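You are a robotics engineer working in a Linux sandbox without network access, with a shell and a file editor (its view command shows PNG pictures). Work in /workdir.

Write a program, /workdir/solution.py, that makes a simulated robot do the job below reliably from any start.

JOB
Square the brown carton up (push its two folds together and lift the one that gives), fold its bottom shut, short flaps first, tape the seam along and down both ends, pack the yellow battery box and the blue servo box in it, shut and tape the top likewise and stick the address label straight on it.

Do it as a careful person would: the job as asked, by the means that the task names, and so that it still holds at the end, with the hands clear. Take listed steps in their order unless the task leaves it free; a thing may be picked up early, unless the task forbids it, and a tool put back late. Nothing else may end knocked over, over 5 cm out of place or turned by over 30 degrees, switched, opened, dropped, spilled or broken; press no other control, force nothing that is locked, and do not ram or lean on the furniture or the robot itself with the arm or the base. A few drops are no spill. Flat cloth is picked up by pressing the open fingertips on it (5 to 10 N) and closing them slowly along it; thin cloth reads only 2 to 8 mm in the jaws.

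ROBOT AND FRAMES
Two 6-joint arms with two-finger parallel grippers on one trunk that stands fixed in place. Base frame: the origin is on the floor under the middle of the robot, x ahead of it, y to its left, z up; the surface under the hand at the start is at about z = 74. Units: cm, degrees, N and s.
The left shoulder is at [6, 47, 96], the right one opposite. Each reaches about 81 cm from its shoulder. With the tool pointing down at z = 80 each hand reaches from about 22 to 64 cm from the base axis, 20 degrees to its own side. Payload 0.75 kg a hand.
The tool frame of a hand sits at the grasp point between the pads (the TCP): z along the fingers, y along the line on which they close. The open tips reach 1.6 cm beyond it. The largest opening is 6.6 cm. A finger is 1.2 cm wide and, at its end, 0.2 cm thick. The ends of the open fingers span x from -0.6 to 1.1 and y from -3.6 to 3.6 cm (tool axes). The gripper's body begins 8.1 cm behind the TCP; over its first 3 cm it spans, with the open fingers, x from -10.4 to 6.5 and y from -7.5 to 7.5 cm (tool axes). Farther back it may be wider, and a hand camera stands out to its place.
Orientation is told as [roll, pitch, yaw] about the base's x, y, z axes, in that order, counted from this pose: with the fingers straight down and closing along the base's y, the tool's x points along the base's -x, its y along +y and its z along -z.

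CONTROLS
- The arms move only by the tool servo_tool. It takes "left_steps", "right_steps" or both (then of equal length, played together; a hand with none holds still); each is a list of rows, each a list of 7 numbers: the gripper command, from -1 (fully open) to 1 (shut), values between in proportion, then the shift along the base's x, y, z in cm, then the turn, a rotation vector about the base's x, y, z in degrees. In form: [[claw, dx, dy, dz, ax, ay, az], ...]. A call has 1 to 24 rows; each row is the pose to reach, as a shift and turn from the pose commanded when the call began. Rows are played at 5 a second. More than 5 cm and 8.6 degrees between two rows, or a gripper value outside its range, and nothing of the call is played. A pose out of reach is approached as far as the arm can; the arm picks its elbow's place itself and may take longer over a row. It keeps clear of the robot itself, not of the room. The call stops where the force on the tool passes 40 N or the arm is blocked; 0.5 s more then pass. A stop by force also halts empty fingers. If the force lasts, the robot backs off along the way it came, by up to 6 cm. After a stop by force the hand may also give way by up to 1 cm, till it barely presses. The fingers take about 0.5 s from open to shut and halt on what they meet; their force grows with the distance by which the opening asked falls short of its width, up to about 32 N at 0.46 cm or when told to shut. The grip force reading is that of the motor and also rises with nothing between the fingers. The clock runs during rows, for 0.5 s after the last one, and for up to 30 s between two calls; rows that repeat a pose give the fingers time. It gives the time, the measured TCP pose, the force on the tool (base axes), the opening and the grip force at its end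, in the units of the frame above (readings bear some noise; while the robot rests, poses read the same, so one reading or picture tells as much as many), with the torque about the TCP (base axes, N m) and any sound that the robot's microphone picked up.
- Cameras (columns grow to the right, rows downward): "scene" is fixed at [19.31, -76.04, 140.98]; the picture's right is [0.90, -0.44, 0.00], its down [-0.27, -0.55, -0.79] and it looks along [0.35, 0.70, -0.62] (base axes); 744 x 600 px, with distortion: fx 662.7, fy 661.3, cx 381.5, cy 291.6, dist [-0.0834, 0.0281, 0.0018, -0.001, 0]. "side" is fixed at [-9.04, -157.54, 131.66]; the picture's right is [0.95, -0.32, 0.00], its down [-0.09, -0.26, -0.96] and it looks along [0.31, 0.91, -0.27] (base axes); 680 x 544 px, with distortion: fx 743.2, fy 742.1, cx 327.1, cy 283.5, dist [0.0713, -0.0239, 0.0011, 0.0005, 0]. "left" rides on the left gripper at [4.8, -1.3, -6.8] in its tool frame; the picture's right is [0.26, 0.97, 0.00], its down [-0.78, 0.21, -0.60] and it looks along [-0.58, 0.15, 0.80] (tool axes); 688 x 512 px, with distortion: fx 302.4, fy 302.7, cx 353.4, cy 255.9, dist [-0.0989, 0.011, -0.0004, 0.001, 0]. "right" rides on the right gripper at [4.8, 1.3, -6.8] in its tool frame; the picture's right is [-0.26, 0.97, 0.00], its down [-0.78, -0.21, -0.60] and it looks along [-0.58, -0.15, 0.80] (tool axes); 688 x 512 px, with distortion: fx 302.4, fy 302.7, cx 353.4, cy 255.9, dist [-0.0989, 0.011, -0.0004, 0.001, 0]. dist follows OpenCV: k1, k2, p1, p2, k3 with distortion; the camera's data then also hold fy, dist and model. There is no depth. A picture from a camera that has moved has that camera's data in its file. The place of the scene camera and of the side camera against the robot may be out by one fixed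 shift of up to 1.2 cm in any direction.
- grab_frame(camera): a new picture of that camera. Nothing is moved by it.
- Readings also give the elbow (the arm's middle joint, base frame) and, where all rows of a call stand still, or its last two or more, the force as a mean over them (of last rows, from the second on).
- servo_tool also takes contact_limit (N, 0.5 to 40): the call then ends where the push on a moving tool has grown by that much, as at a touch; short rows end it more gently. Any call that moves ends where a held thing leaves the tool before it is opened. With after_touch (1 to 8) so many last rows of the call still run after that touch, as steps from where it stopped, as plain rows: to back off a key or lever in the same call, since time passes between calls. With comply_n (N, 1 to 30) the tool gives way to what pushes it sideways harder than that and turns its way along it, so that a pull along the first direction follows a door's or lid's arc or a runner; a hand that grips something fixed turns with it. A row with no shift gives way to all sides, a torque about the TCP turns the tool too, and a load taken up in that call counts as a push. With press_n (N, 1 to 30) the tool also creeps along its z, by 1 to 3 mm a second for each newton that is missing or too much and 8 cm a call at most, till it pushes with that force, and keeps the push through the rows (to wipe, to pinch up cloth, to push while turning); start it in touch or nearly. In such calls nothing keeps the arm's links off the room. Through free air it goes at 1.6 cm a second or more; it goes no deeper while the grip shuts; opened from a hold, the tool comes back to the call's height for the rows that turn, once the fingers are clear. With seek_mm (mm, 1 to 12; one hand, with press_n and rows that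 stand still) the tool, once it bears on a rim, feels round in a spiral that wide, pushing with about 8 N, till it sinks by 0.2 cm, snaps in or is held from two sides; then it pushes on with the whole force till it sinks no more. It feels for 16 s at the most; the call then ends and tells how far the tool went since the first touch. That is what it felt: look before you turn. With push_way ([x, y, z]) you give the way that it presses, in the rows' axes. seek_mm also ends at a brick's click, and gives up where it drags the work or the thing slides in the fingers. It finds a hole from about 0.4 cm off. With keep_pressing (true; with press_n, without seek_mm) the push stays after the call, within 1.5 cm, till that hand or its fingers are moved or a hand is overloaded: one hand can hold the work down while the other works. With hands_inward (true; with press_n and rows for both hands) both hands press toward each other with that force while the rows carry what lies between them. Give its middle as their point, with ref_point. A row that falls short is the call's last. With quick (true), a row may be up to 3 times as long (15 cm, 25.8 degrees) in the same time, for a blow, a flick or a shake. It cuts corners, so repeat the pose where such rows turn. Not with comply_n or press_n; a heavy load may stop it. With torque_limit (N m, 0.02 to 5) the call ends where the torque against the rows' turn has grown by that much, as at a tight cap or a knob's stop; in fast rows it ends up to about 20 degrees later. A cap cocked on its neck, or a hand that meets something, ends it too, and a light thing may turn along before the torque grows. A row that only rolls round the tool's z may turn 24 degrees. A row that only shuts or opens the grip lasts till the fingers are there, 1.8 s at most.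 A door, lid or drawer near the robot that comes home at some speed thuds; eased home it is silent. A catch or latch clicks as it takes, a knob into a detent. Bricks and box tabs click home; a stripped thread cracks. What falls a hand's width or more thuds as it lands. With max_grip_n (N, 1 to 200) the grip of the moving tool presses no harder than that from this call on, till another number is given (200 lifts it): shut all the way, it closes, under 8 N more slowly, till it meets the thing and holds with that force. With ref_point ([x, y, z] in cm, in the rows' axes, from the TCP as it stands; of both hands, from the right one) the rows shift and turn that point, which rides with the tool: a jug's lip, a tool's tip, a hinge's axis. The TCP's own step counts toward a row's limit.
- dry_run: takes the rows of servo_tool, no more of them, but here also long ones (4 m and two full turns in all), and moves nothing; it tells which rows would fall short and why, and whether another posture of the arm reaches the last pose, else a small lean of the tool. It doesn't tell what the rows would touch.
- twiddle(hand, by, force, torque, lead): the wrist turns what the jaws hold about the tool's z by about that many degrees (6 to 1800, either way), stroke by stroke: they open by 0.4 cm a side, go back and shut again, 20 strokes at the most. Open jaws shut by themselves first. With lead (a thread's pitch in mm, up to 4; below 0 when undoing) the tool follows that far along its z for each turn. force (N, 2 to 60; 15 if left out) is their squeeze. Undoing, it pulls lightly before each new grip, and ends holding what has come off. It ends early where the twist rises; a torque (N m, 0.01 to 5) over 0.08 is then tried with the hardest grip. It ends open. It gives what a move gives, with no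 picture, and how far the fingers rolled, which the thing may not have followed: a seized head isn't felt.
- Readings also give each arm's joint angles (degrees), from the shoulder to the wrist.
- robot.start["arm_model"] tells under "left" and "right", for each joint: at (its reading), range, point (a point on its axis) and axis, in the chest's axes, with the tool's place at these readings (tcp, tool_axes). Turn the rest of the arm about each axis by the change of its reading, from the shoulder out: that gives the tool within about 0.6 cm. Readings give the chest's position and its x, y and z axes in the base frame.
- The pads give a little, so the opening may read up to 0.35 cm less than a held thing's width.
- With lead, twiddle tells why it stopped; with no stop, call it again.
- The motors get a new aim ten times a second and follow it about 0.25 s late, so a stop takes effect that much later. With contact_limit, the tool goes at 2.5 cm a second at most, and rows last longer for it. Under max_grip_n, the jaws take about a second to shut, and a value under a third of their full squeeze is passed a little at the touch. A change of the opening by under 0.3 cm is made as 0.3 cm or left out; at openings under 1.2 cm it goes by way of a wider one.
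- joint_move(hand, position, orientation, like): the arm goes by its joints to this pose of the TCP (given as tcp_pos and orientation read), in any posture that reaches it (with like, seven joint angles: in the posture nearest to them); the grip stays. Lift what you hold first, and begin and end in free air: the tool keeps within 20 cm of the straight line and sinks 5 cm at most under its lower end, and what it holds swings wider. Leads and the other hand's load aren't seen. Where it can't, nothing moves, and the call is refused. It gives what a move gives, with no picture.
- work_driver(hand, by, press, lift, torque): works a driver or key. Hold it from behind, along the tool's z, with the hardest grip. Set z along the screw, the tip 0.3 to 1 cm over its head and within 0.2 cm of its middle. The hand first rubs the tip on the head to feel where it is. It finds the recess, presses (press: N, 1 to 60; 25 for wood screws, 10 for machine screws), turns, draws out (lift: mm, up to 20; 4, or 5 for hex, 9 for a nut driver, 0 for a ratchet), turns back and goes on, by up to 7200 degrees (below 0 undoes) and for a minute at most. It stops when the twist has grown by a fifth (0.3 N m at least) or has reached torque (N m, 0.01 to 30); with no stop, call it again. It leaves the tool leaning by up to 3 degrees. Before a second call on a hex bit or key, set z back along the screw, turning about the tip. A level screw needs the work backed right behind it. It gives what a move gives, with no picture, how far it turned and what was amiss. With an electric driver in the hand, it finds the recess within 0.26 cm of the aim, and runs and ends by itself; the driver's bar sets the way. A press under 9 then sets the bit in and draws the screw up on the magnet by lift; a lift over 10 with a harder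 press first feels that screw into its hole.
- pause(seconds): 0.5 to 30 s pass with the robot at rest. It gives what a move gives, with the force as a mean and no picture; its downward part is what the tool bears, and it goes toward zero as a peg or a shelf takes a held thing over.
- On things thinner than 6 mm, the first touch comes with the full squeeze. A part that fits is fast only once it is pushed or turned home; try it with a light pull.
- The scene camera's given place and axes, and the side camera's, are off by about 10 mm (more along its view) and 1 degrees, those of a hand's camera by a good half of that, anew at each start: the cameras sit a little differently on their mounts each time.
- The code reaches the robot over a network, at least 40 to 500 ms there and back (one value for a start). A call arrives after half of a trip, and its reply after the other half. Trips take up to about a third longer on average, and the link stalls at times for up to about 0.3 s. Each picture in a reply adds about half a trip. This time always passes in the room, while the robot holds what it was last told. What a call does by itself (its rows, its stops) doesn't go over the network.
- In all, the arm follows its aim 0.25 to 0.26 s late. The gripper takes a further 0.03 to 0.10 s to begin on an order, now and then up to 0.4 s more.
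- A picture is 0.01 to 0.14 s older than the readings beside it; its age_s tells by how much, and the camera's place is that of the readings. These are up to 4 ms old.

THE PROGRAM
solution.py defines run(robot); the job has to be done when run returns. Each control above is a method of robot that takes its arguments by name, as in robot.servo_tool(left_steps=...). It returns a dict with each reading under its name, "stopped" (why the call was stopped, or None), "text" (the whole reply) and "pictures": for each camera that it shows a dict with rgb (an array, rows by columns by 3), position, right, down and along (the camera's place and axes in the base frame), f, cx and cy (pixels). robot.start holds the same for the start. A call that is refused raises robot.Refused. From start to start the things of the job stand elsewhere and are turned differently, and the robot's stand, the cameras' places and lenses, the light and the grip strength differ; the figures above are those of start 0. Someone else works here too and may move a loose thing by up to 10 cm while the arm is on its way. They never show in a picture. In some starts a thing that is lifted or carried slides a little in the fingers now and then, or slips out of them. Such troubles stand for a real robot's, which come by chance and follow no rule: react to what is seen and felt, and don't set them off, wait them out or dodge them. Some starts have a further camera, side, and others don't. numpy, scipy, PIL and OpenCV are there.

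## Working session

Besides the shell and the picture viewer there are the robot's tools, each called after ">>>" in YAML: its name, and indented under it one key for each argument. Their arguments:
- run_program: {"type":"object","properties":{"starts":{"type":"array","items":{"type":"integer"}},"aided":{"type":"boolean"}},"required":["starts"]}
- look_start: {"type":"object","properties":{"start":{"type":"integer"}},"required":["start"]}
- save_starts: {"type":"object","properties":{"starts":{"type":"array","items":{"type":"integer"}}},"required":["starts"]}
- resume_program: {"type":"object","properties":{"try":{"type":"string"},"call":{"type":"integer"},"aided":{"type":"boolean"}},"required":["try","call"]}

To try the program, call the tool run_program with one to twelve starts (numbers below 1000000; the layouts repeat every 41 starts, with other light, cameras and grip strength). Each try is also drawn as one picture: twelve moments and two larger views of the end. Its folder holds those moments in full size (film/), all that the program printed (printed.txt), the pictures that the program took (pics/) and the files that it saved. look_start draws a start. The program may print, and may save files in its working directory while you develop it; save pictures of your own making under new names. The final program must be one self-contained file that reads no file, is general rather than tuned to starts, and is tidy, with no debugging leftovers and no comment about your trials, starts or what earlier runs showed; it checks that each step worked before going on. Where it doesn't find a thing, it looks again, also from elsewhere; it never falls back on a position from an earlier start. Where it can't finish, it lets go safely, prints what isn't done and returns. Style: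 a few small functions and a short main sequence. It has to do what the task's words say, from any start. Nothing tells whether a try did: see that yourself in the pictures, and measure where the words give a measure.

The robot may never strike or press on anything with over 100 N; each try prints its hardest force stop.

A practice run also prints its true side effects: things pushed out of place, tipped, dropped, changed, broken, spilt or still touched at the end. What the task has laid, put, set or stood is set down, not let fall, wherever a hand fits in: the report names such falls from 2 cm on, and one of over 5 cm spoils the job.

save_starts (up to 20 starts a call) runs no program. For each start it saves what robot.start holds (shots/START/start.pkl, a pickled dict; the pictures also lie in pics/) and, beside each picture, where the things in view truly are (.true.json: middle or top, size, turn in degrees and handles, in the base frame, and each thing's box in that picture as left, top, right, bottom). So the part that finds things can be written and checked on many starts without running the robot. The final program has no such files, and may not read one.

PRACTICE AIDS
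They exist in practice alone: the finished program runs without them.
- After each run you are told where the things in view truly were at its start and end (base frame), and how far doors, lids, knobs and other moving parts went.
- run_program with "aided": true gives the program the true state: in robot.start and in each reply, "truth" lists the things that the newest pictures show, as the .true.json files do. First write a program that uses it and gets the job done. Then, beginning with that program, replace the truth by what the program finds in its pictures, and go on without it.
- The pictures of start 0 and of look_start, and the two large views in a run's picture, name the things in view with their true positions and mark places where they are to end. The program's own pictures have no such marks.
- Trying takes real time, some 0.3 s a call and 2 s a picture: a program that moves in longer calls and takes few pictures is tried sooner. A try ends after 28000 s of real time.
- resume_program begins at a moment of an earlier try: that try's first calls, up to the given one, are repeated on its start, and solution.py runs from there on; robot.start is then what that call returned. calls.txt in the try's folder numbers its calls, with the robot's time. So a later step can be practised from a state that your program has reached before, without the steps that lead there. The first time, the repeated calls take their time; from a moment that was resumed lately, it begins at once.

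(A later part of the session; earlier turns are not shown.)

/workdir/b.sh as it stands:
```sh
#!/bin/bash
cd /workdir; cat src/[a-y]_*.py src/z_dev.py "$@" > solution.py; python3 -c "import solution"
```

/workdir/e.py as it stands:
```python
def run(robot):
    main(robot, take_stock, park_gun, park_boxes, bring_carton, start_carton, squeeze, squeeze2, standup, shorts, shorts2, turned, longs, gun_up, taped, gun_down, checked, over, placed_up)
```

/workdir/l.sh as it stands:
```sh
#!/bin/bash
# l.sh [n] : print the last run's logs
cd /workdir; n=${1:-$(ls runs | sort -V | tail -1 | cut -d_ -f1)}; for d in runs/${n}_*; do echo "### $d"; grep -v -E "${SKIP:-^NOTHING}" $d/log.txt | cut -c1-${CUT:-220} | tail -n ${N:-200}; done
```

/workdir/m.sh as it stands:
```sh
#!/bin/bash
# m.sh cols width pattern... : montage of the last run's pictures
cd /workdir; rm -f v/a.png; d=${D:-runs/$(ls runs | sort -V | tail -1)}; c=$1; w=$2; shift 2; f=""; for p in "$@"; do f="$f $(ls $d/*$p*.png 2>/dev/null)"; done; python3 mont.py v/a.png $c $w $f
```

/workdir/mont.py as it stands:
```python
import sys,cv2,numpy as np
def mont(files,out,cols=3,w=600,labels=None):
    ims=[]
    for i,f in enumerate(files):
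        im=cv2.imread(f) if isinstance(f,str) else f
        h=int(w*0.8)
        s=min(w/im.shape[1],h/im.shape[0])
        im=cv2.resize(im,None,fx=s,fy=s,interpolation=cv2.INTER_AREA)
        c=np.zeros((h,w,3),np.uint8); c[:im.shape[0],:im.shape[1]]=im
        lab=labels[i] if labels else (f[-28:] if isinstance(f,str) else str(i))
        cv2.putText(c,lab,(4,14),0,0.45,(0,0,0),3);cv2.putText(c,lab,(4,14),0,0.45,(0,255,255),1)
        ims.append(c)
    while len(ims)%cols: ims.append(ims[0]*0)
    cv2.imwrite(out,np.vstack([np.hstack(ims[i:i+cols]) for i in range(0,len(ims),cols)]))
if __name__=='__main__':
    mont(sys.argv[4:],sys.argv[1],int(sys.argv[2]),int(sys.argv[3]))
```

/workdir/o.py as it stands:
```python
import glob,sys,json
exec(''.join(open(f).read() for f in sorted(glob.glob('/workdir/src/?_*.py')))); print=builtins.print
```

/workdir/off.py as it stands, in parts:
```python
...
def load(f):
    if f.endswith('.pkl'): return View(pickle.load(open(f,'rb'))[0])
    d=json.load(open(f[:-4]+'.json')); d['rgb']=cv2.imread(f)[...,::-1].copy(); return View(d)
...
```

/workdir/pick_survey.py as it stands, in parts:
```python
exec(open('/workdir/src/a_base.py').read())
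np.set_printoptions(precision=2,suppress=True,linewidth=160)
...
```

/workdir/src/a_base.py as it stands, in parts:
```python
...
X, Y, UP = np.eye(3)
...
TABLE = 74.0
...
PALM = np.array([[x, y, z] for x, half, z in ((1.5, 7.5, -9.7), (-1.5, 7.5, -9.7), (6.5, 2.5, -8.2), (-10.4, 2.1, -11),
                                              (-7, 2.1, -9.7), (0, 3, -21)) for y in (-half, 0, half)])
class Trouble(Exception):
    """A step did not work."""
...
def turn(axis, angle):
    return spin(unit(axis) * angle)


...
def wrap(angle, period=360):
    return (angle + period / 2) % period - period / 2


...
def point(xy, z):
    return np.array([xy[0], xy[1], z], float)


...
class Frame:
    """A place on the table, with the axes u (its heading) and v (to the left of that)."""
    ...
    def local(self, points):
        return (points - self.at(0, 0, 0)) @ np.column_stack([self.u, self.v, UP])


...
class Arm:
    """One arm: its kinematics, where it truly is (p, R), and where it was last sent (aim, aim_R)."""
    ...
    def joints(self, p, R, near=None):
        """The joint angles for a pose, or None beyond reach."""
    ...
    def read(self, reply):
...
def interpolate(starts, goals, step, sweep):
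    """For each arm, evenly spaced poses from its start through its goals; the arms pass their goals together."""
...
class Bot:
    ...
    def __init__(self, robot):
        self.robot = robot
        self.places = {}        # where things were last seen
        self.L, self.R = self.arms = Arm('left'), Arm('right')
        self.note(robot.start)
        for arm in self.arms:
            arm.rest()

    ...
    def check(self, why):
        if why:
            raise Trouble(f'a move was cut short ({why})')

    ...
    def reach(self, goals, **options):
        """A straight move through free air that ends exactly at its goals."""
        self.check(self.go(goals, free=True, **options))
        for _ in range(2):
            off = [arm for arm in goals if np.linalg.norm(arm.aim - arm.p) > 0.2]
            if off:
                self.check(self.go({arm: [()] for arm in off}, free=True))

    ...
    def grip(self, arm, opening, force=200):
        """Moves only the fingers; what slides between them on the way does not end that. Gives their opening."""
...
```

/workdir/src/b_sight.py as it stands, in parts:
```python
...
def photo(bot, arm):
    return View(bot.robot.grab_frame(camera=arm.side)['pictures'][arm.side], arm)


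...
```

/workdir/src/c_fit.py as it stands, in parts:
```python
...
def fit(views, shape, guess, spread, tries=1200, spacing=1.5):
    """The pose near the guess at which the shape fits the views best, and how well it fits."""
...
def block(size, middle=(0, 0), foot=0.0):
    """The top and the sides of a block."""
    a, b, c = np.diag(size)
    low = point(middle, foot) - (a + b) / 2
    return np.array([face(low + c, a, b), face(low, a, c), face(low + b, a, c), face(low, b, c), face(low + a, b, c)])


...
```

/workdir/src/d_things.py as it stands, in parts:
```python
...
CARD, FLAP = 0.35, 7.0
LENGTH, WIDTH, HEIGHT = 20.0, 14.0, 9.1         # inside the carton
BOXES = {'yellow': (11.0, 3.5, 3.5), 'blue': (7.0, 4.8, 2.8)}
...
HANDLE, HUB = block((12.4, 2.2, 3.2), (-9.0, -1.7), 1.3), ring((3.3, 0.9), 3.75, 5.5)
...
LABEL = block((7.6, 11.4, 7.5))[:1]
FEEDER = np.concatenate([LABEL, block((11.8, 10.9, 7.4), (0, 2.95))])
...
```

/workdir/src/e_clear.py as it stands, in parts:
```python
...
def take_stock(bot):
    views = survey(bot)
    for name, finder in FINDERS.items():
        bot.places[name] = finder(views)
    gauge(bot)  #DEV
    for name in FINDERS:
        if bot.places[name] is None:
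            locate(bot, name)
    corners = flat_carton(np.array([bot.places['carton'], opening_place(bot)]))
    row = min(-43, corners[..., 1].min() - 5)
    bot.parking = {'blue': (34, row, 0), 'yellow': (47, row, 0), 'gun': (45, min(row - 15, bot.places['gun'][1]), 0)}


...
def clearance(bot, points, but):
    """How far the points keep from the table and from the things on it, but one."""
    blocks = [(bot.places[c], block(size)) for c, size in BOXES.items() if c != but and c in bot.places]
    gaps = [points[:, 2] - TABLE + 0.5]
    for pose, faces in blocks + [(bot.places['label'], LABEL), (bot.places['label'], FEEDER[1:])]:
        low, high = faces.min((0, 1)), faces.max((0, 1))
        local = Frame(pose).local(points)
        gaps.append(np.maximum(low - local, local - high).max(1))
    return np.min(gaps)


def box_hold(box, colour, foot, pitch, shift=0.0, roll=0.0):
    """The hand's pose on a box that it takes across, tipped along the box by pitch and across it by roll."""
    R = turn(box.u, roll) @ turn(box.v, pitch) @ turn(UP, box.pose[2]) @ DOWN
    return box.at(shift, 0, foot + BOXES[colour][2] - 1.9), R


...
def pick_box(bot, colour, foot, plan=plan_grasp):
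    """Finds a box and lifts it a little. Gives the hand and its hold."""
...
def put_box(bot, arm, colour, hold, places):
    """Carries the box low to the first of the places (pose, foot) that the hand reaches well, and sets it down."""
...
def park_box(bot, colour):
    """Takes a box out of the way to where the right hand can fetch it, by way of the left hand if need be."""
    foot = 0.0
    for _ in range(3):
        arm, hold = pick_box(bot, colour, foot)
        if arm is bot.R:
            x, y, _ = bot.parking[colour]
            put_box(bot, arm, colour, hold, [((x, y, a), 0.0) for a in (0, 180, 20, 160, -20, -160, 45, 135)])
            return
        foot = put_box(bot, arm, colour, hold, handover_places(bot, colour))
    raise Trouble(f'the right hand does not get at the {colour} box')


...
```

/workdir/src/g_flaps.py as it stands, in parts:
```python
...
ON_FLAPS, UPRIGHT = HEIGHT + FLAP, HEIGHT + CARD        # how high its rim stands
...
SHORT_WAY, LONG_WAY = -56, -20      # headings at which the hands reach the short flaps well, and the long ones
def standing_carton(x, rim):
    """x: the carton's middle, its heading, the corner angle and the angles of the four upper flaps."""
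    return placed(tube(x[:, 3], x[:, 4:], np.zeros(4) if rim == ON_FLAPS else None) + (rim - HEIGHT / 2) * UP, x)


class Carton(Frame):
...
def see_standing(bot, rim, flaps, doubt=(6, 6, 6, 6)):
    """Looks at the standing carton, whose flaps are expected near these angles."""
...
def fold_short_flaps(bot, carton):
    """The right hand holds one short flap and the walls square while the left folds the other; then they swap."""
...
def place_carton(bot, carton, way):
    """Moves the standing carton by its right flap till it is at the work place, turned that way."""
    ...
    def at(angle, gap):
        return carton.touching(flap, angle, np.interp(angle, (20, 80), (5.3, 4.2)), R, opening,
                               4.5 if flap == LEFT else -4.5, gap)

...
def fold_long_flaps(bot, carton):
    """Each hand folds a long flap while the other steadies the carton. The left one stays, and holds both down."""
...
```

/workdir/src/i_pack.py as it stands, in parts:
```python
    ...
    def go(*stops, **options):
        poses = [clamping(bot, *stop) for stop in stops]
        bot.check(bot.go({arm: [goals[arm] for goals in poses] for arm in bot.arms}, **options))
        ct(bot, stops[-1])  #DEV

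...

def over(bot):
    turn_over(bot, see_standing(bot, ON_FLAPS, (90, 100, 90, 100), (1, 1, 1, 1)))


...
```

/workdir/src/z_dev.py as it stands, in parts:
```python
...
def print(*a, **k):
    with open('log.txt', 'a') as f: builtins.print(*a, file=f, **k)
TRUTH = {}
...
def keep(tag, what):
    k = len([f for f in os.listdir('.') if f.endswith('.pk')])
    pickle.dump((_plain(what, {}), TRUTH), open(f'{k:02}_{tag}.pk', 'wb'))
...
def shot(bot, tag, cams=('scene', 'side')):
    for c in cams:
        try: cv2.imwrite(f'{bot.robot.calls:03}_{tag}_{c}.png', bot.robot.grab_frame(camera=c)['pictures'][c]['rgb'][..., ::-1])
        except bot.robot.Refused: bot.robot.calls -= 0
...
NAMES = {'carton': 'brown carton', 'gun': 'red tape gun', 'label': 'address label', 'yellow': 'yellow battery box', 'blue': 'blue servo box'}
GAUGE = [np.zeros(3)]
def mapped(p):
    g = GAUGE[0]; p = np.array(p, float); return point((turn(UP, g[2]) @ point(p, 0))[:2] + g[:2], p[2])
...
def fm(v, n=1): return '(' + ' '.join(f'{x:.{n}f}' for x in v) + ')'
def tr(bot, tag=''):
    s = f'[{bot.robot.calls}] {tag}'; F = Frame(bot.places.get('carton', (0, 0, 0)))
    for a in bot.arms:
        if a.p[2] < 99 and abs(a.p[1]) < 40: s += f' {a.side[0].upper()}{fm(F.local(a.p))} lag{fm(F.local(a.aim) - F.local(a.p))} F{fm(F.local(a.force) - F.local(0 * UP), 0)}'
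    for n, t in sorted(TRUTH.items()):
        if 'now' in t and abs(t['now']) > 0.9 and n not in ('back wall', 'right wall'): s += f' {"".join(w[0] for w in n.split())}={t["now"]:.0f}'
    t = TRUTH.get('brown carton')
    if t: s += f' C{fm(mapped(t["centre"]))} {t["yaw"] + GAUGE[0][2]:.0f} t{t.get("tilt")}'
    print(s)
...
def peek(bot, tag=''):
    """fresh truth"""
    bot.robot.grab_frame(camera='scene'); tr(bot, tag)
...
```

```bash
cd /workdir && ./l.sh; ./m.sh 2 500 rolled down fail_s
```

```text
### runs/098_start38
from /workdir/runs/096_start38/04_ck_gun_down_T1102.4.pk 1102.4 0.0
== checked
   tape 1 [0.65 0.65 0.64 0.63 0.62 0.6  0.58 0.56 0.53 0.5  0.47 0.44 0.67 0.67 0.68 0.7  0.72 0.71 0.56 0.01 0.01 0.01]
   tape -1 [ 0.71  0.72  0.73  0.75  0.76  0.76  0.75  0.76  0.76  0.76  0.76  0.76  0.86  0.85  0.81  0.81  0.81  0.82  0.8   0.54  0.   -0.  ]
legs [np.float64(6.0), np.float64(6.75)]
CKPT checked call 548 time 1124.2
== over
   standing [ 36.89 -11.75 -19.9   87.2   93.08  89.13  83.23 113.78] 0.72
[556] seen bbf=90 fbf=91 ftf=2 lbf=100 lw=87 rbf=97 C(34.3 -18.5 85.6) -20 t90
[565] (10.2 7.2 8.0 0.0) l lag(0.0 -0.2 0.1) rot(-0 0 0) F7 q(93 71 59) r lag(0.0 0.1 0.1) rot(0 -0 0) F-6 q(130 82 14) C (0.3 0.2 11.6) ends (20.4 -0.0 0.0) sides (0.8 14.4 0.0)
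[567] (10.2 7.0 8.0 0.0) l lag(-0.2 -0.6 0.1) rot(-0 0 -0) F11 q(93 71 59) r lag(-0.1 0.2 0.1) rot(0 -0 1) F-10 q(130 81 14) C (0.4 0.3 11.6) ends (20.4 -0.1 0.0) sides (0.8 14.4 0.0)
[569] (10.2 6.7 8.0 0.0) l lag(-0.5 -1.0 0.1) rot(-0 0 -0) F16 q(93 71 59) r lag(-0.3 0.3 0.1) rot(0 -0 1) F-15 q(130 81 14) C (0.6 0.4 11.6) ends (20.4 -0.2 0.0) sides (0.9 14.3 0.0)
[571] (12.0 6.7 8.0 0.0) l lag(-0.4 -0.9 0.5) rot(-0 0 -0) F4 q(92 71 60) r lag(-0.2 0.4 0.6) rot(0 -1 1) F-5 q(130 79 17) C (0.6 0.4 13.0) ends (20.4 -0.3 0.0) sides (0.9 14.4 0.0)
[573] (14.0 6.7 0.0 0.0) l lag(-0.8 -0.8 0.5) rot(-1 0 -0) F6 q(129 61 35) r lag(-0.5 0.6 0.1) rot(0 -0 2) F-12 q(98 88 28) C (0.9 0.1 15.2) ends (20.3 -0.3 0.1) sides (1.0 14.3 -0.3)
[575] (17.0 6.7 0.0 45.0) l lag(-0.5 -0.6 0.9) rot(-1 -0 -0) F4 q(128 59 -6) r lag(-0.3 0.6 0.4) rot(0 -1 1) F-10 q(97 88 -13) C (-0.5 0.1 17.6) ends (14.5 -0.1 14.3) sides (0.8 14.4 0.2)
[577] (15.5 6.7 0.0 90.0) l lag(-0.6 -0.6 0.2) rot(-1 -0 -0) F17 q(128 60 -52) r lag(-0.5 0.7 -0.1) rot(-0 -1 1) F-10 q(97 88 -60) C (-0.8 0.1 15.6) ends (0.0 -0.2 20.4) sides (0.1 14.4 0.8)
[579] (14.0 6.7 0.0 135.0) l lag(-0.8 -0.7 0.1) rot(-1 -0 -1) F18 q(129 60 -99) r lag(-0.6 0.6 -0.0) rot(-0 -1 1) F-12 q(97 89 -107) C (-0.4 0.1 13.1) ends (-14.3 -0.2 14.5) sides (-0.4 14.3 0.7)
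[581] (9.0 6.7 0.0 180.0) l lag(-0.7 -0.7 0.3) rot(-1 -0 -1) F16 q(131 63 -148) r lag(-0.5 0.6 -0.1) rot(-0 -0 1) F-10 q(97 89 -158) C (0.6 0.1 7.3) ends (-20.3 -0.1 0.1) sides (-0.6 14.4 -0.1)
[584] (6.2 6.7 10.0 180.0) l lag(-0.6 -0.7 0.1) rot(-1 0 -1) F17 q(123 54 -143) r lag(-0.3 0.4 -0.2) rot(0 0 0) F-12 q(94 79 -156) C (0.4 0.2 4.7) ends (-20.3 0.0 0.0) sides (-0.6 14.4 0.0)
[587] (7.2 10.0 25.0 180.0) l lag(0.0 -0.2 0.0) rot(-1 0 -0) F-7 q(102 43 -127) r lag(0.2 0.0 0.2) rot(0 -0 0) F0 q(81 67 -144) C (0.4 0.2 4.7) ends (-20.3 0.0 0.0) sides (-0.6 14.4 0.0)
[589] (25.0 13.0 25.0 180.0) l lag(-0.0 -0.1 0.0) rot(-1 0 -0) F-1 q(79 45 -96) r lag(0.3 -0.0 0.2) rot(0 -0 0) F2 q(67 80 -112) C (0.4 0.2 4.7) ends (-20.3 0.0 0.0) sides (-0.6 14.4 0.0)
CKPT over call 590 time 1187.6
== placed_up
   standing [ 36.29 -14.86  -0.1   93.06  -0.42   2.12   3.49  -0.67] 0.85
[602] seen bbf=90 fbf=90 lbf=98 lw=87 rbf=96 C(36.7 -22.0 78.7) 179 t90
[607] turned R(-5.1 -1.7 13.3) lag(-0.1 0.0 0.1) F(1 -1 5) bbf=90 fbf=90 ftf=-2 lbf=98 lw=87 rbf=96 C(31.6 -16.0 78.7) 124 t88
   standing [ 37.25 -11.84 -56.49  92.99  -0.06   1.09   0.2   -0.08] 0.9
[618] seen bbf=90 fbf=90 ftf=-1 lbf=97 lw=87 rbf=96 C(31.7 -16.0 78.7) 124 t90
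CKPT placed_up call 619 time 1264.3
```

```bash
cd /workdir
python3 - <<'E'
s=open('src/i_pack.py').read()
s=s.replace('''def over(bot):''','''PACKED = {'yellow': (-2.7, 0.8), 'blue': (2.6, 2.6)}    # across the carton, where its short flaps swing past them
PACK_GRIP, PACK_LEAN = 3.0, -24                         # so the hand fits between the flaps


def plan_packing(bot, colour, foot):
    pose = bot.places[colour]
    return bot.R, Frame((*pose[:2], wrap(pose[2], 180))), (PACK_LEAN, PACK_GRIP - PACKED[colour][1]), 0


def slip(view, colour, hold):
    """How far the box has slid in the fingers, along itself and upward."""
    (p, R), (p0, R0) = view.hand, box_hold(Frame((0, 0, 0)), colour, 0, *hold)
    faces = block(BOXES[colour]) + TABLE * UP - p0
    x, score = fit([view], lambda x: np.array([p + (faces @ turn(Y, k[3]).T + k[:3]) @ R0 @ R.T for k in x]),
                   np.zeros(4), (0.5, 0.1, 0.4, 6), 1500, 0.3)
    print('   slip', x, round(score, 2))  #DEV
    return x[0], x[2]


def pack_box(bot, colour):
    def packed(height, along=0.0):
        u, v = PACKED[colour]
        place = Frame(np.r_[carton.at(u, v - along, 0)[:2], carton.pose[2] + 90])
        return box_hold(place, colour, 2 * CARD + height, *hold, -7 * np.sign(u))

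    carton = bot.carton
    arm, hold = pick_box(bot, colour, 0.0, plan_packing)
    p, R = packed(19)
    bot.check(bot.go({arm: [(p - 13 * carton.v - 5 * UP, R), (p - 13 * carton.v,)]}, free=True))
    view = photo(bot, arm)
    keep('carry', [view])  #DEV
    along, up = slip(view, colour, hold)
    x, score = fit([view], lambda x: standing_carton(x, UPRIGHT), np.r_[carton.pose, carton.corner, carton.flaps],
                   (0.5, 0.5, 2, 1, 2, 2, 2, 2))
    print('   confirm', x - np.r_[carton.pose, carton.corner, carton.flaps], round(score, 2))  #DEV
    bot.reach({arm: [packed(18, along)]})
    for height in (12, 8, 5, 3, 1.5, 0.6, 0):  #DEV
        bot.check(bot.go({arm: [packed(height - up, along)]}, step=0.8))
        bt(bot, colour, f'down {height}')  #DEV
    shot(bot, 'in', ('side', 'scene'))  #DEV
    bot.grip(arm, BOXES[colour][1] + 0.9)
    bot.check(bot.go({arm: [packed(4 - up, along), packed(17 - up, along)]}, step=1.2, free=True))
    bt(bot, colour, 'out')  #DEV


def yellow(bot):
    pack_box(bot, 'yellow')


def blue(bot):
    bot.carton = see_standing(bot, UPRIGHT, (0, 0, 0, 0))
    pack_box(bot, 'blue')
    bot.carton = see_standing(bot, UPRIGHT, (0, 0, 0, 0))


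def over(bot):''')
open('src/i_pack.py','w').write(s)
open('src/z_dev.py','a').write('''def bt(bot, colour, tag):
    peek(bot, tag); t = TRUTH[NAMES[colour]]; print('      box', fm(bot.carton.local(mapped(t['centre']))), round(wrap(t['yaw'] + GAUGE[0][2] - bot.carton.pose[2] - 90, 180)), t.get('tilt'), 'age', bot.robot.calls - t['call'])
''')
s=open('e.py').read().replace('placed_up)','placed_up, yellow, blue)')
open('e.py','w').write(s)
E
cat > t.py <<'E'
exec(open('o.py').read())
c=Frame((37,-12,-56)); A=Arm('right')
for colour in BOXES:
    u,v=PACKED[colour]; hold=(PACK_LEAN, PACK_GRIP-v)
    place=Frame(np.r_[c.at(u,v,0)[:2],34])
    for h in (0,19):
        p,R=box_hold(place,colour,0.7+h,*hold,-7*np.sign(u)); print(colour,A.joints(p,R).round(), A.joints(p-13*c.v,R).round())
    p,R=box_hold(place,colour,0.7,*hold,-7*np.sign(u))
    print(c.local(p), '\n', c.local(p+PALM@R.T)[[0,2,3,5,6,8,9,11,12,14,15,17]].round(1).tolist())
E
python3 t.py; ./b.sh e.py
```

```text
yellow [ 51.  32. 105.  -2.  17.  20.] [ 58.  19. 134. -54.   5.  79.]
yellow [51. 13. 94. -1. 48. 19.] [ 58.  -9. 121.  -6.  43.  29.]
[-2.7  3.   2.3] 
 [[5.7, -2.3, 9.6], [-9.1, -2.3, 11.4], [5.9, 0.4, 10.8], [-9.0, 0.4, 12.6], [0.4, -6.3, 6.8], [-4.6, -6.3, 7.4], [1.1, 8.0, 16.2], [-3.0, 8.0, 16.7], [0.8, 5.4, 13.7], [-3.4, 5.4, 14.2], [2.6, -5.5, 21.0], [-3.3, -5.5, 21.7]]
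blue [ 50.  33. 106. -34.  23.  44.] [ 57.  20. 134. -69.  16.  88.]
blue [ 50.  13.  95. -17.  51.  23.] [ 57.  -8. 123. -21.  48.  34.]
[2.6 3.  1.6] 
 [[9.0, -2.3, 10.7], [-5.8, -2.3, 8.9], [8.9, 0.4, 11.9], [-6.0, 0.4, 10.1], [4.5, -6.3, 6.7], [-0.5, -6.3, 6.1], [2.9, 8.0, 16.0], [-1.2, 8.0, 15.5], [3.3, 5.4, 13.5], [-0.9, 5.4, 13.0], [3.2, -5.5, 21.0], [-2.7, -5.5, 20.3]]
```

```bash
cd /workdir && cat > t.py <<'E'
exec(open('o.py').read())
c=Frame((37,-12,-56)); A=Arm('right')
for colour,pose in [('blue',(34,-43,0)),('blue',(38,-43,0)),('blue',(41,-43,0)),('blue',(44,-43,0)),('blue',(34,-43,60)),('blue',(38,-43,60)),('blue',(38,-43,90)),('yellow',(47,-43,0)),('yellow',(52,-43,0))]:
    u,v=PACKED[colour]; hold=(PACK_LEAN, PACK_GRIP-v)
    place=Frame(np.r_[c.at(u,v,0)[:2],34])
    p0,R0=box_hold(Frame(pose),colour,0,*hold)
    p,R=box_hold(place,colour,0.7+19,*hold,-7*np.sign(u))
    path=interpolate({A:(p0,R0,0)},{A:[(p0+4.5*UP-2*X,),(p-13*c.v-5*UP,R),(p-13*c.v,)]},5,15)[A]
    print(colour,pose,[A.joints(*s[:2])[3:5].round().astype(int).tolist() for s in [(p0-7*R0[:,2],R0),(p0,R0)]+path])
E
python3 t.py
```

```text
blue (34, -43, 0) [[-33, 10], [-154, 11], [-67, 6], [-45, 12], [-37, 18], [-33, 24], [-30, 29], [-28, 34], [-25, 38], [-21, 48]]
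blue (38, -43, 0) [[-25, 10], [-142, 6], [-43, 6], [-37, 11], [-33, 17], [-31, 23], [-29, 28], [-27, 33], [-25, 38], [-21, 48]]
blue (41, -43, 0) [[-20, 11], [-112, 4], [-29, 8], [-30, 12], [-30, 17], [-29, 22], [-28, 28], [-27, 33], [-25, 38], [-21, 48]]
blue (44, -43, 0) [[-15, 13], [-55, 4], [-20, 10], [-25, 13], [-27, 17], [-27, 22], [-27, 28], [-26, 33], [-25, 38], [-21, 48]]
blue (34, -43, 60) [[43, 35], [68, 24], [51, 29], [49, 24], [36, 20], [12, 19], [-9, 23], [-20, 30], [-25, 38], [-21, 48]]
blue (38, -43, 60) [[41, 36], [60, 26], [48, 30], [46, 25], [36, 21], [15, 19], [-7, 23], [-19, 30], [-25, 38], [-21, 48]]
blue (38, -43, 90) [[31, 51], [39, 39], [35, 45], [39, 38], [39, 32], [29, 25], [7, 23], [-15, 29], [-25, 38], [-21, 48]]
yellow (47, -43, 0) [[-10, 18], [-17, 10], [-11, 15], [-9, 16], [-7, 18], [-7, 20], [-7, 22], [-7, 25], [-7, 27], [-7, 30], [-7, 32], [-6, 43]]
yellow (52, -43, 0) [[-7, 22], [-9, 16], [-7, 20], [-5, 20], [-4, 20], [-4, 21], [-4, 23], [-5, 25], [-5, 27], [-6, 30], [-7, 32], [-6, 43]]
```

```bash
cd /workdir && python3 - <<'E'
s=open('src/e_clear.py').read()
s=s.replace("""{'blue': (34, row, 0), 'yellow': (47, row, 0),""","""{'blue': (35, row, 85), 'yellow': (48, row, 20),""")
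s=s.replace("""            x, y, _ = bot.parking[colour]
            put_box(bot, arm, colour, hold, [((x, y, a), 0.0) for a in (0, 180, 20, 160, -20, -160, 45, 135)])
""","""            x, y, way = bot.parking[colour]
            put_box(bot, arm, colour, hold, [((x, y, way + a + half), 0.0) for a in (0, 20, -20, 45, 90) for half in (0, 180)])
""")
s=s.replace("""    blocks = [(bot.places[c], block(size)) for c, size in BOXES.items() if c != but and c in bot.places]
    gaps = [points[:, 2] - TABLE + 0.5]
    for pose, faces in blocks + [(bot.places['label'], LABEL), (bot.places['label'], FEEDER[1:])]:
        low, high = faces.min((0, 1)), faces.max((0, 1))
        local = Frame(pose).local(points)
        gaps.append(np.maximum(low - local, local - high).max(1))
    return np.min(gaps)
""","""    shapes = [('label', LABEL), ('label', FEEDER[1:]), ('gun', HANDLE), ('gun', block((17.5, 12.5, 5.5), (6.6, 0))),
              ('carton', block((LENGTH + 1, WIDTH + 1, ON_FLAPS if bot.rim else 0)))]
    gaps = [points[:, 2] - TABLE + 0.5]
    for name, faces in shapes + [(colour, block(size)) for colour, size in BOXES.items()]:
        if name != but and np.ptp(faces[..., 2]) + faces[..., 2].min() > 0:
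            local = Frame(bot.places[name]).local(points)
            gaps.append(np.maximum(faces.min((0, 1)) - local, local - faces.max((0, 1))).max(1))
    return np.min(gaps)
""".replace("np.ptp(faces[..., 2]) + faces[..., 2].min() > 0","faces[..., 2].max() > 0"))
open('src/e_clear.py','w').write(s)
s=open('src/a_base.py').read()
s=s.replace("""        self.places = {}        # where things were last seen
""","""        self.places = {}        # where things were last seen
        self.rim = None         # how high the carton's rim is, once it stands
""")
open('src/a_base.py','w').write(s)
s=open('src/i_pack.py').read()
s=s.replace("""    pose = bot.places[colour]
    return bot.R, Frame((*pose[:2], wrap(pose[2], 180))), (PACK_LEAN, PACK_GRIP - PACKED[colour][1]), 0
""","""    (x, y, way), (dx, dy, turned) = bot.parking[colour], bot.places[colour] - bot.parking[colour]
    if np.hypot(dx, dy) > 3 or abs(wrap(turned, 180)) > 25:
        raise Trouble(f'the {colour} box does not lie ready')
    return bot.R, Frame((x + dx, y + dy, way + wrap(turned, 180))), (PACK_LEAN, PACK_GRIP - PACKED[colour][1]), 0
""")
s=s.replace("""def yellow(bot):
""","""def yellow(bot):
    bot.rim = UPRIGHT; bot.parking.update(blue=(35, -43, 85), yellow=(48, -43, 20))
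""")
s=s.replace("""def blue(bot):
""","""def blue(bot):
    park_box(bot, 'blue')
""")
open('src/i_pack.py','w').write(s)
E
./b.sh e.py; cat > t.py <<'E'
import json,glob
out=[]
for s in range(41):
    T={}
    for g in glob.glob(f'shots/{s}/pics/*.true.json'):
        for t in (lambda j: j if isinstance(j,list) else j.get('things',[]))(json.load(open(g))): T[t['name']]=t
    for n in ('yellow battery box','blue servo box'):
        if n in T and T[n]['centre'][1]<-22: out.append((s,n[0],T[n]['centre'][:2]))
print(out)
E
python3 t.py
```

```text
[]
```

>>> resume_program:
  try: "098_start38"
  call: 619
  aided: true

```text
start 38: the program ran to its end; ended at 1302 s after 23 calls; force stops 1, the hardest at 40 N; side effects: parcel back top is still touched; parcel pack is still touched; picture: runs/099_start38/film.png
truly, at the start (base frame, cm): brown carton middle [39.0, 0.8, 74.2], turned -100.0 degrees; yellow battery box middle [49.6, 15.2, 75.7], turned -89.0 degrees; brown carton inside top [35.1, 1.5, 81.3], turned -100.0 degrees; blue servo box middle [59.3, -1.3, 75.4], turned 58.0 degrees; address label middle [58.0, 18.0, 81.5], turned -90.0 degrees; brown carton back wall middle [36.6, -13.0, 75.1], turned to 178.0 degrees (shut 90.0, open 0.0); brown carton back bottom flap middle [28.6, -11.6, 75.1], turned to 0.0 degrees (shut 90.0, open 0.0); brown carton right wall middle [36.0, -16.0, 74.4], turned to 2.0 degrees (shut 90.0, open 0.0); brown carton right bottom flap middle [28.4, -14.6, 74.4], turned to -0.0 degrees (shut 90.0, open 0.0); brown carton back top flap middle [44.6, -14.4, 75.1], turned to 0.0 degrees (shut 90.0, open 0.0); brown carton right top flap middle [43.7, -17.3, 74.4], turned to -0.0 degrees (shut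 90.0, open 0.0); brown carton front bottom flap middle [31.0, 2.2, 74.2], turned to 0.0 degrees (shut 90.0, open 0.0); brown carton left wall middle [39.5, 3.7, 74.8], turned to 2.0 degrees (shut 90.0, open 0.0); brown carton left bottom flap middle [31.9, 5.1, 74.8], turned to 0.0 degrees (shut 90.0, open 0.0); brown carton front top flap middle [47.0, -0.6, 74.2], turned to 0.0 degrees (shut 90.0, open 0.0); brown carton left top flap middle [47.2, 2.4, 74.8], turned to 0.0 degrees (shut 90.0, open 0.0)
truly, at the end (base frame, cm): brown carton middle [25.9, -2.1, 80.9], turned 90.0 degrees; yellow battery box middle [39.3, -9.1, 92.2], turned -147.0 degrees; blue servo box middle [34.3, -43.3, 75.4], turned 180.0 degrees; address label middle [58.0, 18.0, 81.5], turned -90.0 degrees; brown carton back top flap middle [41.3, -1.4, 86.7], turned to 0.0 degrees (shut 90.0, open 0.0); brown carton left top flap middle [34.2, -12.0, 87.4], turned to -1.1 degrees (shut 90.0, open 0.0); brown carton left wall middle [33.0, -11.9, 79.8], turned to 87.2 degrees (shut 90.0, open 0.0); brown carton back wall middle [40.0, -1.4, 78.6], turned to 92.8 degrees (shut 90.0, open 0.0); brown carton front top flap middle [27.1, -2.1, 89.0], turned to -1.3 degrees (shut 90.0, open 0.0); brown carton left bottom flap middle [32.2, -8.4, 76.1], turned to 96.9 degrees (shut 90.0, open 0.0); brown carton right top flap middle [34.2, 8.4, 87.4], turned to 0.0 degrees (shut 90.0, open 0.0); brown carton back bottom flap middle [35.8, -1.4, 74.7], turned to 90.4 degrees (shut 90.0, open 0.0); brown carton front bottom flap middle [28.7, -2.1, 75.9], turned to 90.5 degrees (shut 90.0, open 0.0); brown carton right wall middle [33.0, 8.4, 79.8], turned to 87.2 degrees (shut 90.0, open 0.0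); brown carton right bottom flap middle [32.5, 4.9, 76.0], turned to 95.5 degrees (shut 90.0, open 0.0); carton leaflet middle [75.7, -12.6, 87.3], turned -89.0 degrees
truly, parts that move: brown carton back wall turns from 90 (shut) to 0 (open) degrees: 178 at the start, 92.7 to 178 on the way, 92.8 at the end; brown carton back bottom flap turns from 90 (shut) to 0 (open) degrees: 0 at the start, 0 to 90.5 on the way, 90.4 at the end; brown carton right wall turns from 90 (shut) to 0 (open) degrees: 2 at the start, 2 to 87.3 on the way, 87.2 at the end; brown carton right bottom flap turns from 90 (shut) to 0 (open) degrees: -0 at the start, -0 to 97 on the way, 95.5 at the end; brown carton back top flap turns from 90 (shut) to 0 (open) degrees: 0 at the start, 0 to 0.1 on the way, 0 at the end; brown carton right top flap turns from 90 (shut) to 0 (open) degrees: -0 at the start, -0 to -0 on the way, 0 at the end; brown carton front bottom flap turns from 90 (shut) to 0 (open) degrees: 0 at the start, 0 to 90.6 on the way, 90.5 at the end; brown carton left wall turns from 90 (shut) to 0 (open) degrees: 2 at the start, 2 to 87.3 on the way, 87.2 at the end
```

```bash
cd /workdir && ./l.sh | sed 's/bbf=90 fbf=9[01] //; s/lbf=9. lw=87 rbf=9. //'; ./m.sh 2 600 _in_ fail_s
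```

```text
### runs/099_start38
from /workdir/runs/098_start38/07_ck_placed_up_T1264.3.pk 1264.3 0.0
== yellow
   fits [ 46.91 -42.96  -0.77] 1.84 [ 38.55 -43.43 186.73] 0.42
   seen yellow [ 46.91 -42.96  -0.77] err [-0.27 -0.03] -0.2 z 75.7
   fits [ 46.98 -42.98  -0.84] 1.57
   slip [-0.2  -0.02  0.    0.12] 1.49
   confirm [  0.67  -0.63  -4.95   1.59 -22.86 -35.12 -41.59  -5.75] 0.4
[637] down 12 R(-2.3 4.5 17.6) lag(-0.4 -1.3 -3.3) F(3 -2 23) ftf=-1 C(25.3 -2.0 79.7) 90 t94
      box (-2.2 2.0 18.1) -1 1 age 0
    ![638] stopped in row 5 (right hand): the force on the tool passed its limit at 40 N (the reading
FAILED Trouble('a move was cut short (stopped in row 5 (right hand): the force on the tool passed ['1624, in yellow', '1614, in pack_box', '290, in check']
[638]  R(-1.5 5.8 17.0) lag(0.0 0.0 0.0) F(1 -1 1) ftf=-1 lbf=97 ltf=-1 lw=87 rbf=96 C(25.9 -2.0 80.9) 90 t99
```

```bash
cd /workdir && python3 - <<'E'
s=open('src/i_pack.py').read()
s=s.replace("""    p, R = packed(19)
    bot.check(bot.go({arm: [(p - 13 * carton.v - 5 * UP, R), (p - 13 * carton.v,)]}, free=True))
""","""    p, R = packed(18.5)
    bot.check(bot.go({arm: [(point(arm.aim + 0.1 * (p - arm.aim), p[2]),), (p, R)]}, free=True))
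""").replace("""    bot.reach({arm: [packed(18, along)]})
""","""    if score < 0.5: raise Trouble('no')
    bot.reach({arm: [packed(17.5, along)]})
""")
open('src/i_pack.py','w').write(s)
E
./b.sh e.py
```

```text
(no output)
```

>>> resume_program:
  try: "098_start38"
  call: 619
  aided: true

```text
start 38: the program ran to its end; ended at 1427 s after 102 calls; force stops 0; side effects: none; picture: runs/100_start38/film.png
truly, at the start (base frame, cm): brown carton middle [39.0, 0.8, 74.2], turned -100.0 degrees; yellow battery box middle [49.6, 15.2, 75.7], turned -89.0 degrees; brown carton inside top [35.1, 1.5, 81.3], turned -100.0 degrees; blue servo box middle [59.3, -1.3, 75.4], turned 58.0 degrees; address label middle [58.0, 18.0, 81.5], turned -90.0 degrees; brown carton back wall middle [36.6, -13.0, 75.1], turned to 178.0 degrees (shut 90.0, open 0.0); brown carton back bottom flap middle [28.6, -11.6, 75.1], turned to 0.0 degrees (shut 90.0, open 0.0); brown carton right wall middle [36.0, -16.0, 74.4], turned to 2.0 degrees (shut 90.0, open 0.0); brown carton right bottom flap middle [28.4, -14.6, 74.4], turned to -0.0 degrees (shut 90.0, open 0.0); brown carton back top flap middle [44.6, -14.4, 75.1], turned to 0.0 degrees (shut 90.0, open 0.0); brown carton right top flap middle [43.7, -17.3, 74.4], turned to -0.0 degrees (shut 90.0, open 0.0); brown carton front bottom flap middle [31.0, 2.2, 74.2], turned to 0.0 degrees (shut 90.0, open 0.0); brown carton left wall middle [39.5, 3.7, 74.8], turned to 2.0 degrees (shut 90.0, open 0.0); brown carton left bottom flap middle [31.9, 5.1, 74.8], turned to 0.0 degrees (shut 90.0, open 0.0); brown carton front top flap middle [47.0, -0.6, 74.2], turned to 0.0 degrees (shut 90.0,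 open 0.0); brown carton left top flap middle [47.2, 2.4, 74.8], turned to 0.0 degrees (shut 90.0, open 0.0)
truly, at the end (base frame, cm): brown carton middle [30.9, -15.5, 78.7], turned 124.0 degrees; yellow battery box middle [35.8, -8.7, 76.4], turned -145.0 degrees; brown carton inside top [36.8, -11.4, 74.8], turned 124.0 degrees; blue servo box middle [40.9, -12.4, 76.1], turned -144.0 degrees; address label middle [58.0, 18.0, 81.5], turned -90.0 degrees; brown carton front top flap middle [30.8, -15.5, 86.9], turned to -1.5 degrees (shut 90.0, open 0.0); brown carton right top flap middle [30.9, -2.7, 86.5], turned to 0.0 degrees (shut 90.0, open 0.0); brown carton right wall middle [30.9, -2.7, 78.7], turned to 87.2 degrees (shut 90.0, open 0.0); brown carton back top flap middle [42.4, -6.9, 86.9], turned to 0.1 degrees (shut 90.0, open 0.0); brown carton left top flap middle [42.4, -19.7, 86.5], turned to -1.4 degrees (shut 90.0, open 0.0); brown carton right bottom flap middle [33.1, -5.6, 74.6], turned to 90.0 degrees (shut 90.0, open 0.0); brown carton front bottom flap middle [33.8, -13.5, 74.2], turned to 90.4 degrees (shut 90.0, open 0.0); brown carton back wall middle [42.4, -6.9, 78.7], turned to 92.8 degrees (shut 90.0, open 0.0); brown carton back bottom flap middle [39.5, -8.9, 74.2], turned to 90.3 degrees (shut 90.0, open 0.0); brown carton left wall middle [42.4, -19.6, 78.7], turned to 87.2 degrees (shut 90.0, open 0.0); brown carton left bottom flap middle [40.2, -16.7, 74.6], turned to 90.0 degrees (shut 90.0, open 0.0)
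truly, parts that move: brown carton back wall turns from 90 (shut) to 0 (open) degrees: 178 at the start, 92.8 to 178 on the way, 92.8 at the end; brown carton back bottom flap turns from 90 (shut) to 0 (open) degrees: 0 at the start, 0 to 90.5 on the way, 90.3 at the end; brown carton right wall turns from 90 (shut) to 0 (open) degrees: 2 at the start, 2 to 87.2 on the way, 87.2 at the end; brown carton right bottom flap turns from 90 (shut) to 0 (open) degrees: -0 at the start, -0 to 95.5 on the way, 90 at the end; brown carton back top flap turns from 90 (shut) to 0 (open) degrees: 0 at the start, 0 to 0.1 on the way, 0.1 at the end; brown carton right top flap turns from 90 (shut) to 0 (open) degrees: -0 at the start, -0 to -0 on the way, 0 at the end; brown carton front bottom flap turns from 90 (shut) to 0 (open) degrees: 0 at the start, 0 to 90.5 on the way, 90.4 at the end; brown carton left wall turns from 90 (shut) to 0 (open) degrees: 2 at the start, 2 to 87.2 on the way, 87.2 at the end
```

```bash
cd /workdir && ./l.sh | sed 's/bbf=9[01] fbf=9[01] //; s/lbf=9. lw=87 rbf=9. //'; ./m.sh 2 600 _in_ fail_s
```

```text
### runs/100_start38
from /workdir/runs/098_start38/07_ck_placed_up_T1264.3.pk 1264.3 0.0
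== yellow
   fits [ 46.9  -42.97  -0.75] 1.84 [ 36.92 -43.42 185.39] 0.43
   seen yellow [ 46.9  -42.97  -0.75] err [-0.28 -0.03] -0.2 z 75.7
   fits [ 46.95 -42.95  -0.79] 1.63
   slip [-0.21  0.06 -0.24  0.36] 1.56
   confirm [-0.35  0.15 -1.37  0.83 -4.48 -4.51 -0.11  5.08] 0.59
[637] down 12 R(-2.7 3.1 14.5) lag(0.0 0.1 0.1) F(-0 0 2) ftf=-1 C(31.7 -16.0 78.7) 124 t90
      box (-2.6 0.8 14.3) 1 7 age 0
[639] down 8 R(-2.6 3.1 10.5) lag(-0.1 0.1 0.0) F(0 0 1) ftf=-1 C(31.7 -16.0 78.7) 124 t90
      box (-2.6 0.7 10.3) 0 7 age 0
[641] down 5 R(-2.7 3.1 7.5) lag(-0.0 0.1 0.0) F(-0 1 1) ftf=-1 C(31.7 -16.0 78.7) 124 t90
      box (-2.6 0.7 7.3) 0 7 age 0
[643] down 3 R(-2.7 3.1 5.6) lag(-0.0 0.1 -0.0) F(0 2 1) ftf=-1 C(31.7 -16.0 78.7) 124 t90
      box (-2.6 0.7 5.3) 0 7 age 0
[645] down 1.5 R(-2.7 3.1 4.0) lag(-0.0 0.1 0.0) F(-1 1 1) ftf=-1 C(31.7 -16.0 78.7) 124 t90
      box (-2.6 0.7 3.8) 0 7 age 0
[647] down 0.6 R(-2.7 3.1 3.2) lag(-0.0 0.1 -0.1) F(-0 0 3) ftf=-1 C(31.7 -16.0 78.7) 124 t90
      box (-2.6 0.7 3.0) 0 7 age 0
[649] down 0 R(-2.7 3.2 2.8) lag(-0.0 0.0 -0.2) F(1 -2 4) ftf=-1 C(31.7 -16.0 78.7) 124 t90
      box (-2.5 0.8 2.5) 0 7 age 0
[654] out R(-2.6 3.4 19.7) lag(-0.1 -0.2 -0.1) F(-0 1 -5) ftf=-1 C(31.7 -16.0 78.7) 124 t90
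      box (-2.4 0.7 2.5) 0 11 age 0
CKPT yellow call 655 time 1313.8
== blue
   fits [ 34.36 -43.17   0.01] 1.62
   seen blue [ 34.36 -43.17   0.01] err [-0.22 -0.04] -0.4 z 75.4
   grasp [(np.float64(0.0), 'right', (0, 0.0), 0), (np.float64(1.0), 'right', (0, 1.05), 0)]
   fits [ 34.4  -43.13  -0.03] 1.52
   standing [ 37.26 -11.79 -56.11  92.91  -2.37   1.25  -0.12   1.57] 0.9
[678] seen R(-7.7 -10.0 23.7) lag(-0.2 -0.1 0.2) F(2 -0 2) ftf=-1 C(31.7 -16.0 78.7) 124 t90
   fits [ 35.05 -43.07  85.1 ] 1.61
   seen blue [ 35.05 -43.07  85.1 ] err [-0.23 -0.05] -0.3 z 75.4
   fits [ 35.06 -43.04  85.22] 1.60
   slip [ 0.23 -0.    0.12 -0.58] 1.38
   confirm [ -0.31  -0.14  -0.67   0.61 -32.98  -1.16   0.28   3.56] 0.74
[695] down 12 R(2.5 2.8 13.4) lag(0.1 -0.0 0.1) F(0 1 3) ftf=-1 C(31.7 -16.0 78.7) 124 t90
      box (2.4 2.6 13.9) 1 8 age 0
[697] down 8 R(2.5 2.8 9.4) lag(0.1 -0.0 0.1) F(0 2 3) ftf=-1 C(31.7 -16.0 78.7) 124 t90
      box (2.4 2.6 9.9) 0 8 age 0
[699] down 5 R(2.4 2.8 6.5) lag(0.2 -0.0 -0.0) F(-0 2 3) ftf=-2 C(31.7 -16.0 78.7) 123 t90
      box (2.4 2.6 7.0) 1 8 age 0
[701] down 3 R(2.4 2.8 4.6) lag(0.2 -0.0 -0.1) F(-1 2 3) ftf=-2 C(31.6 -16.0 78.7) 123 t90
      box (2.4 2.6 5.1) 1 8 age 0
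[703] down 1.5 R(2.5 3.0 3.8) lag(0.1 -0.3 -0.8) F(2 -5 14) ftf=-2 C(31.7 -15.9 78.7) 123 t90
      box (2.5 2.8 4.3) 1 8 age 0
[705] down 0.6 R(2.5 3.3 3.6) lag(0.1 -0.6 -1.5) F(4 -10 20) ftf=-2 C(31.7 -15.8 78.7) 123 t90
      box (2.6 3.1 4.2) 1 8 age 0
[707] down 0 R(2.6 3.5 3.5) lag(0.0 -0.7 -2.0) F(5 -11 24) ftf=-2 C(31.7 -15.8 78.7) 123 t90
      box (2.6 3.2 4.1) 0 8 age 0
[712] out R(2.4 2.9 18.4) lag(0.2 -0.1 0.1) F(-0 1 -4) ftf=-2 lbf=90 ltf=-1 lw=87 rbf=90 C(31.0 -15.4 78.7) 124 t90
      box (2.4 2.8 2.1) 3 0 age 0
   standing [ 36.48 -11.01 -55.49  92.39  -0.28  -1.91   0.42   1.86] 0.86
[720] seen R(-8.5 -9.4 23.8) lag(-0.1 -0.1 0.2) F(6 -4 -0) ftf=-2 lbf=90 ltf=-1 lw=87 rbf=90 C(31.0 -15.4 78.7) 124 t90
CKPT blue call 721 time 1427.4
```

```bash
cd /workdir
python3 - <<'E'
s=open('src/i_pack.py').read()
a=s.index('PACKED = '); b=s.index('def yellow(bot)')
s=s[:a]+'''PACKED = {'yellow': (-2.8, 0.7), 'blue': (2.6, 2.4)}    # across the carton, where its short flaps swing past them
PACK_GRIP, PACK_LEAN = 3.7, -24                         # so the hand fits between the flaps


def plan_packing(bot, colour, foot):
    (x, y, way), (dx, dy, turned) = bot.parking[colour], bot.places[colour] - bot.parking[colour]
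    if np.hypot(dx, dy) > 3 or abs(wrap(turned, 180)) > 25:
        raise Trouble(f'the {colour} box does not lie ready')
    return bot.R, Frame((x + dx, y + dy, way + wrap(turned, 180))), (PACK_LEAN, PACK_GRIP - PACKED[colour][1]), 0


def see_slip(view, colour, hold):
    """How far the box has slid along itself and upward in the fingers, and how far it has tipped."""
    (p, R), (p0, R0) = view.hand, box_hold(Frame((0, 0, 0)), colour, 0, *hold)
    faces = block(BOXES[colour]) + TABLE * UP - p0
    x, score = fit([view], lambda x: np.array([p + (faces @ turn(Y, k[3]).T + k[:3]) @ R0 @ R.T for k in x]),
                   np.zeros(4), (0.5, 0.1, 0.4, 6), 1500, 0.3)
    print('   slip', x, round(score, 2))  #DEV
    return x[0], x[2], x[3]


def pack_box(bot, colour):
    def packed(height):
        u, v = PACKED[colour]
        place = Frame(np.r_[carton.at(u, v, 0)[:2], carton.pose[2] + 90])
        return box_hold(place, colour, 2 * CARD + height, *hold, -7 * np.sign(u))

    carton = bot.carton
    arm, hold = pick_box(bot, colour, 0.0, plan_packing)
    p, R = packed(18.5)
    bot.check(bot.go({arm: [(point(arm.aim + 0.1 * (p - arm.aim), p[2]),), (p, R)]}, free=True))
    view = photo(bot, arm)
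    keep('carry', [view])  #DEV
    along, up, tipped = see_slip(view, colour, hold)
    bot.reach({arm: [packed(17.5)]})
    for height in (8, 3, 1.5, 0.6, 0):  #DEV
        bot.check(bot.go({arm: [packed(height - up)]}, step=0.8))
        bt(bot, colour, f'down {height}')  #DEV
    shot(bot, 'in', ('side', 'scene'))  #DEV
    bot.grip(arm, BOXES[colour][1] + 0.7)
    bot.check(bot.go({arm: [packed(4), packed(17)]}, step=1.2, free=True))
    bt(bot, colour, 'out')  #DEV


'''+s[b:]
s=s.replace('''def over(bot):''','''def top_shorts(bot):
    fold_short_flaps(bot, bot.carton)
    bot.carton = see_standing(bot, UPRIGHT, (0, 95, 0, 95))


def top_turned(bot):
    bot.carton = place_carton(bot, bot.carton, LONG_WAY)


def top_longs(bot):
    fold_long_flaps(bot, bot.carton)
    shot(bot, 'shut', ('side', 'left'))
    bot.carton = see_standing(bot, UPRIGHT, (90, 100, 86, 100), (2, 2, 2, 2))


def over(bot):''')
open('src/i_pack.py','w').write(s)
s=open('e.py').read().replace('blue)','blue, top_shorts, top_turned, top_longs)')
open('e.py','w').write(s)
s=open('src/z_dev.py').read()
s=s.replace("""        if 'now' in t and abs(t['now']) > 0.9 and n not in ('back wall', 'right wall'):""","""        if 'now' in t and abs(t['now']) > 0.9 and n not in ('back wall', 'right wall') and not (getattr(bot, 'rim', 0) == UPRIGHT and 'top' not in n):""")
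open('src/z_dev.py','w').write(s)
E
./b.sh e.py
```

```text
(no output)
```

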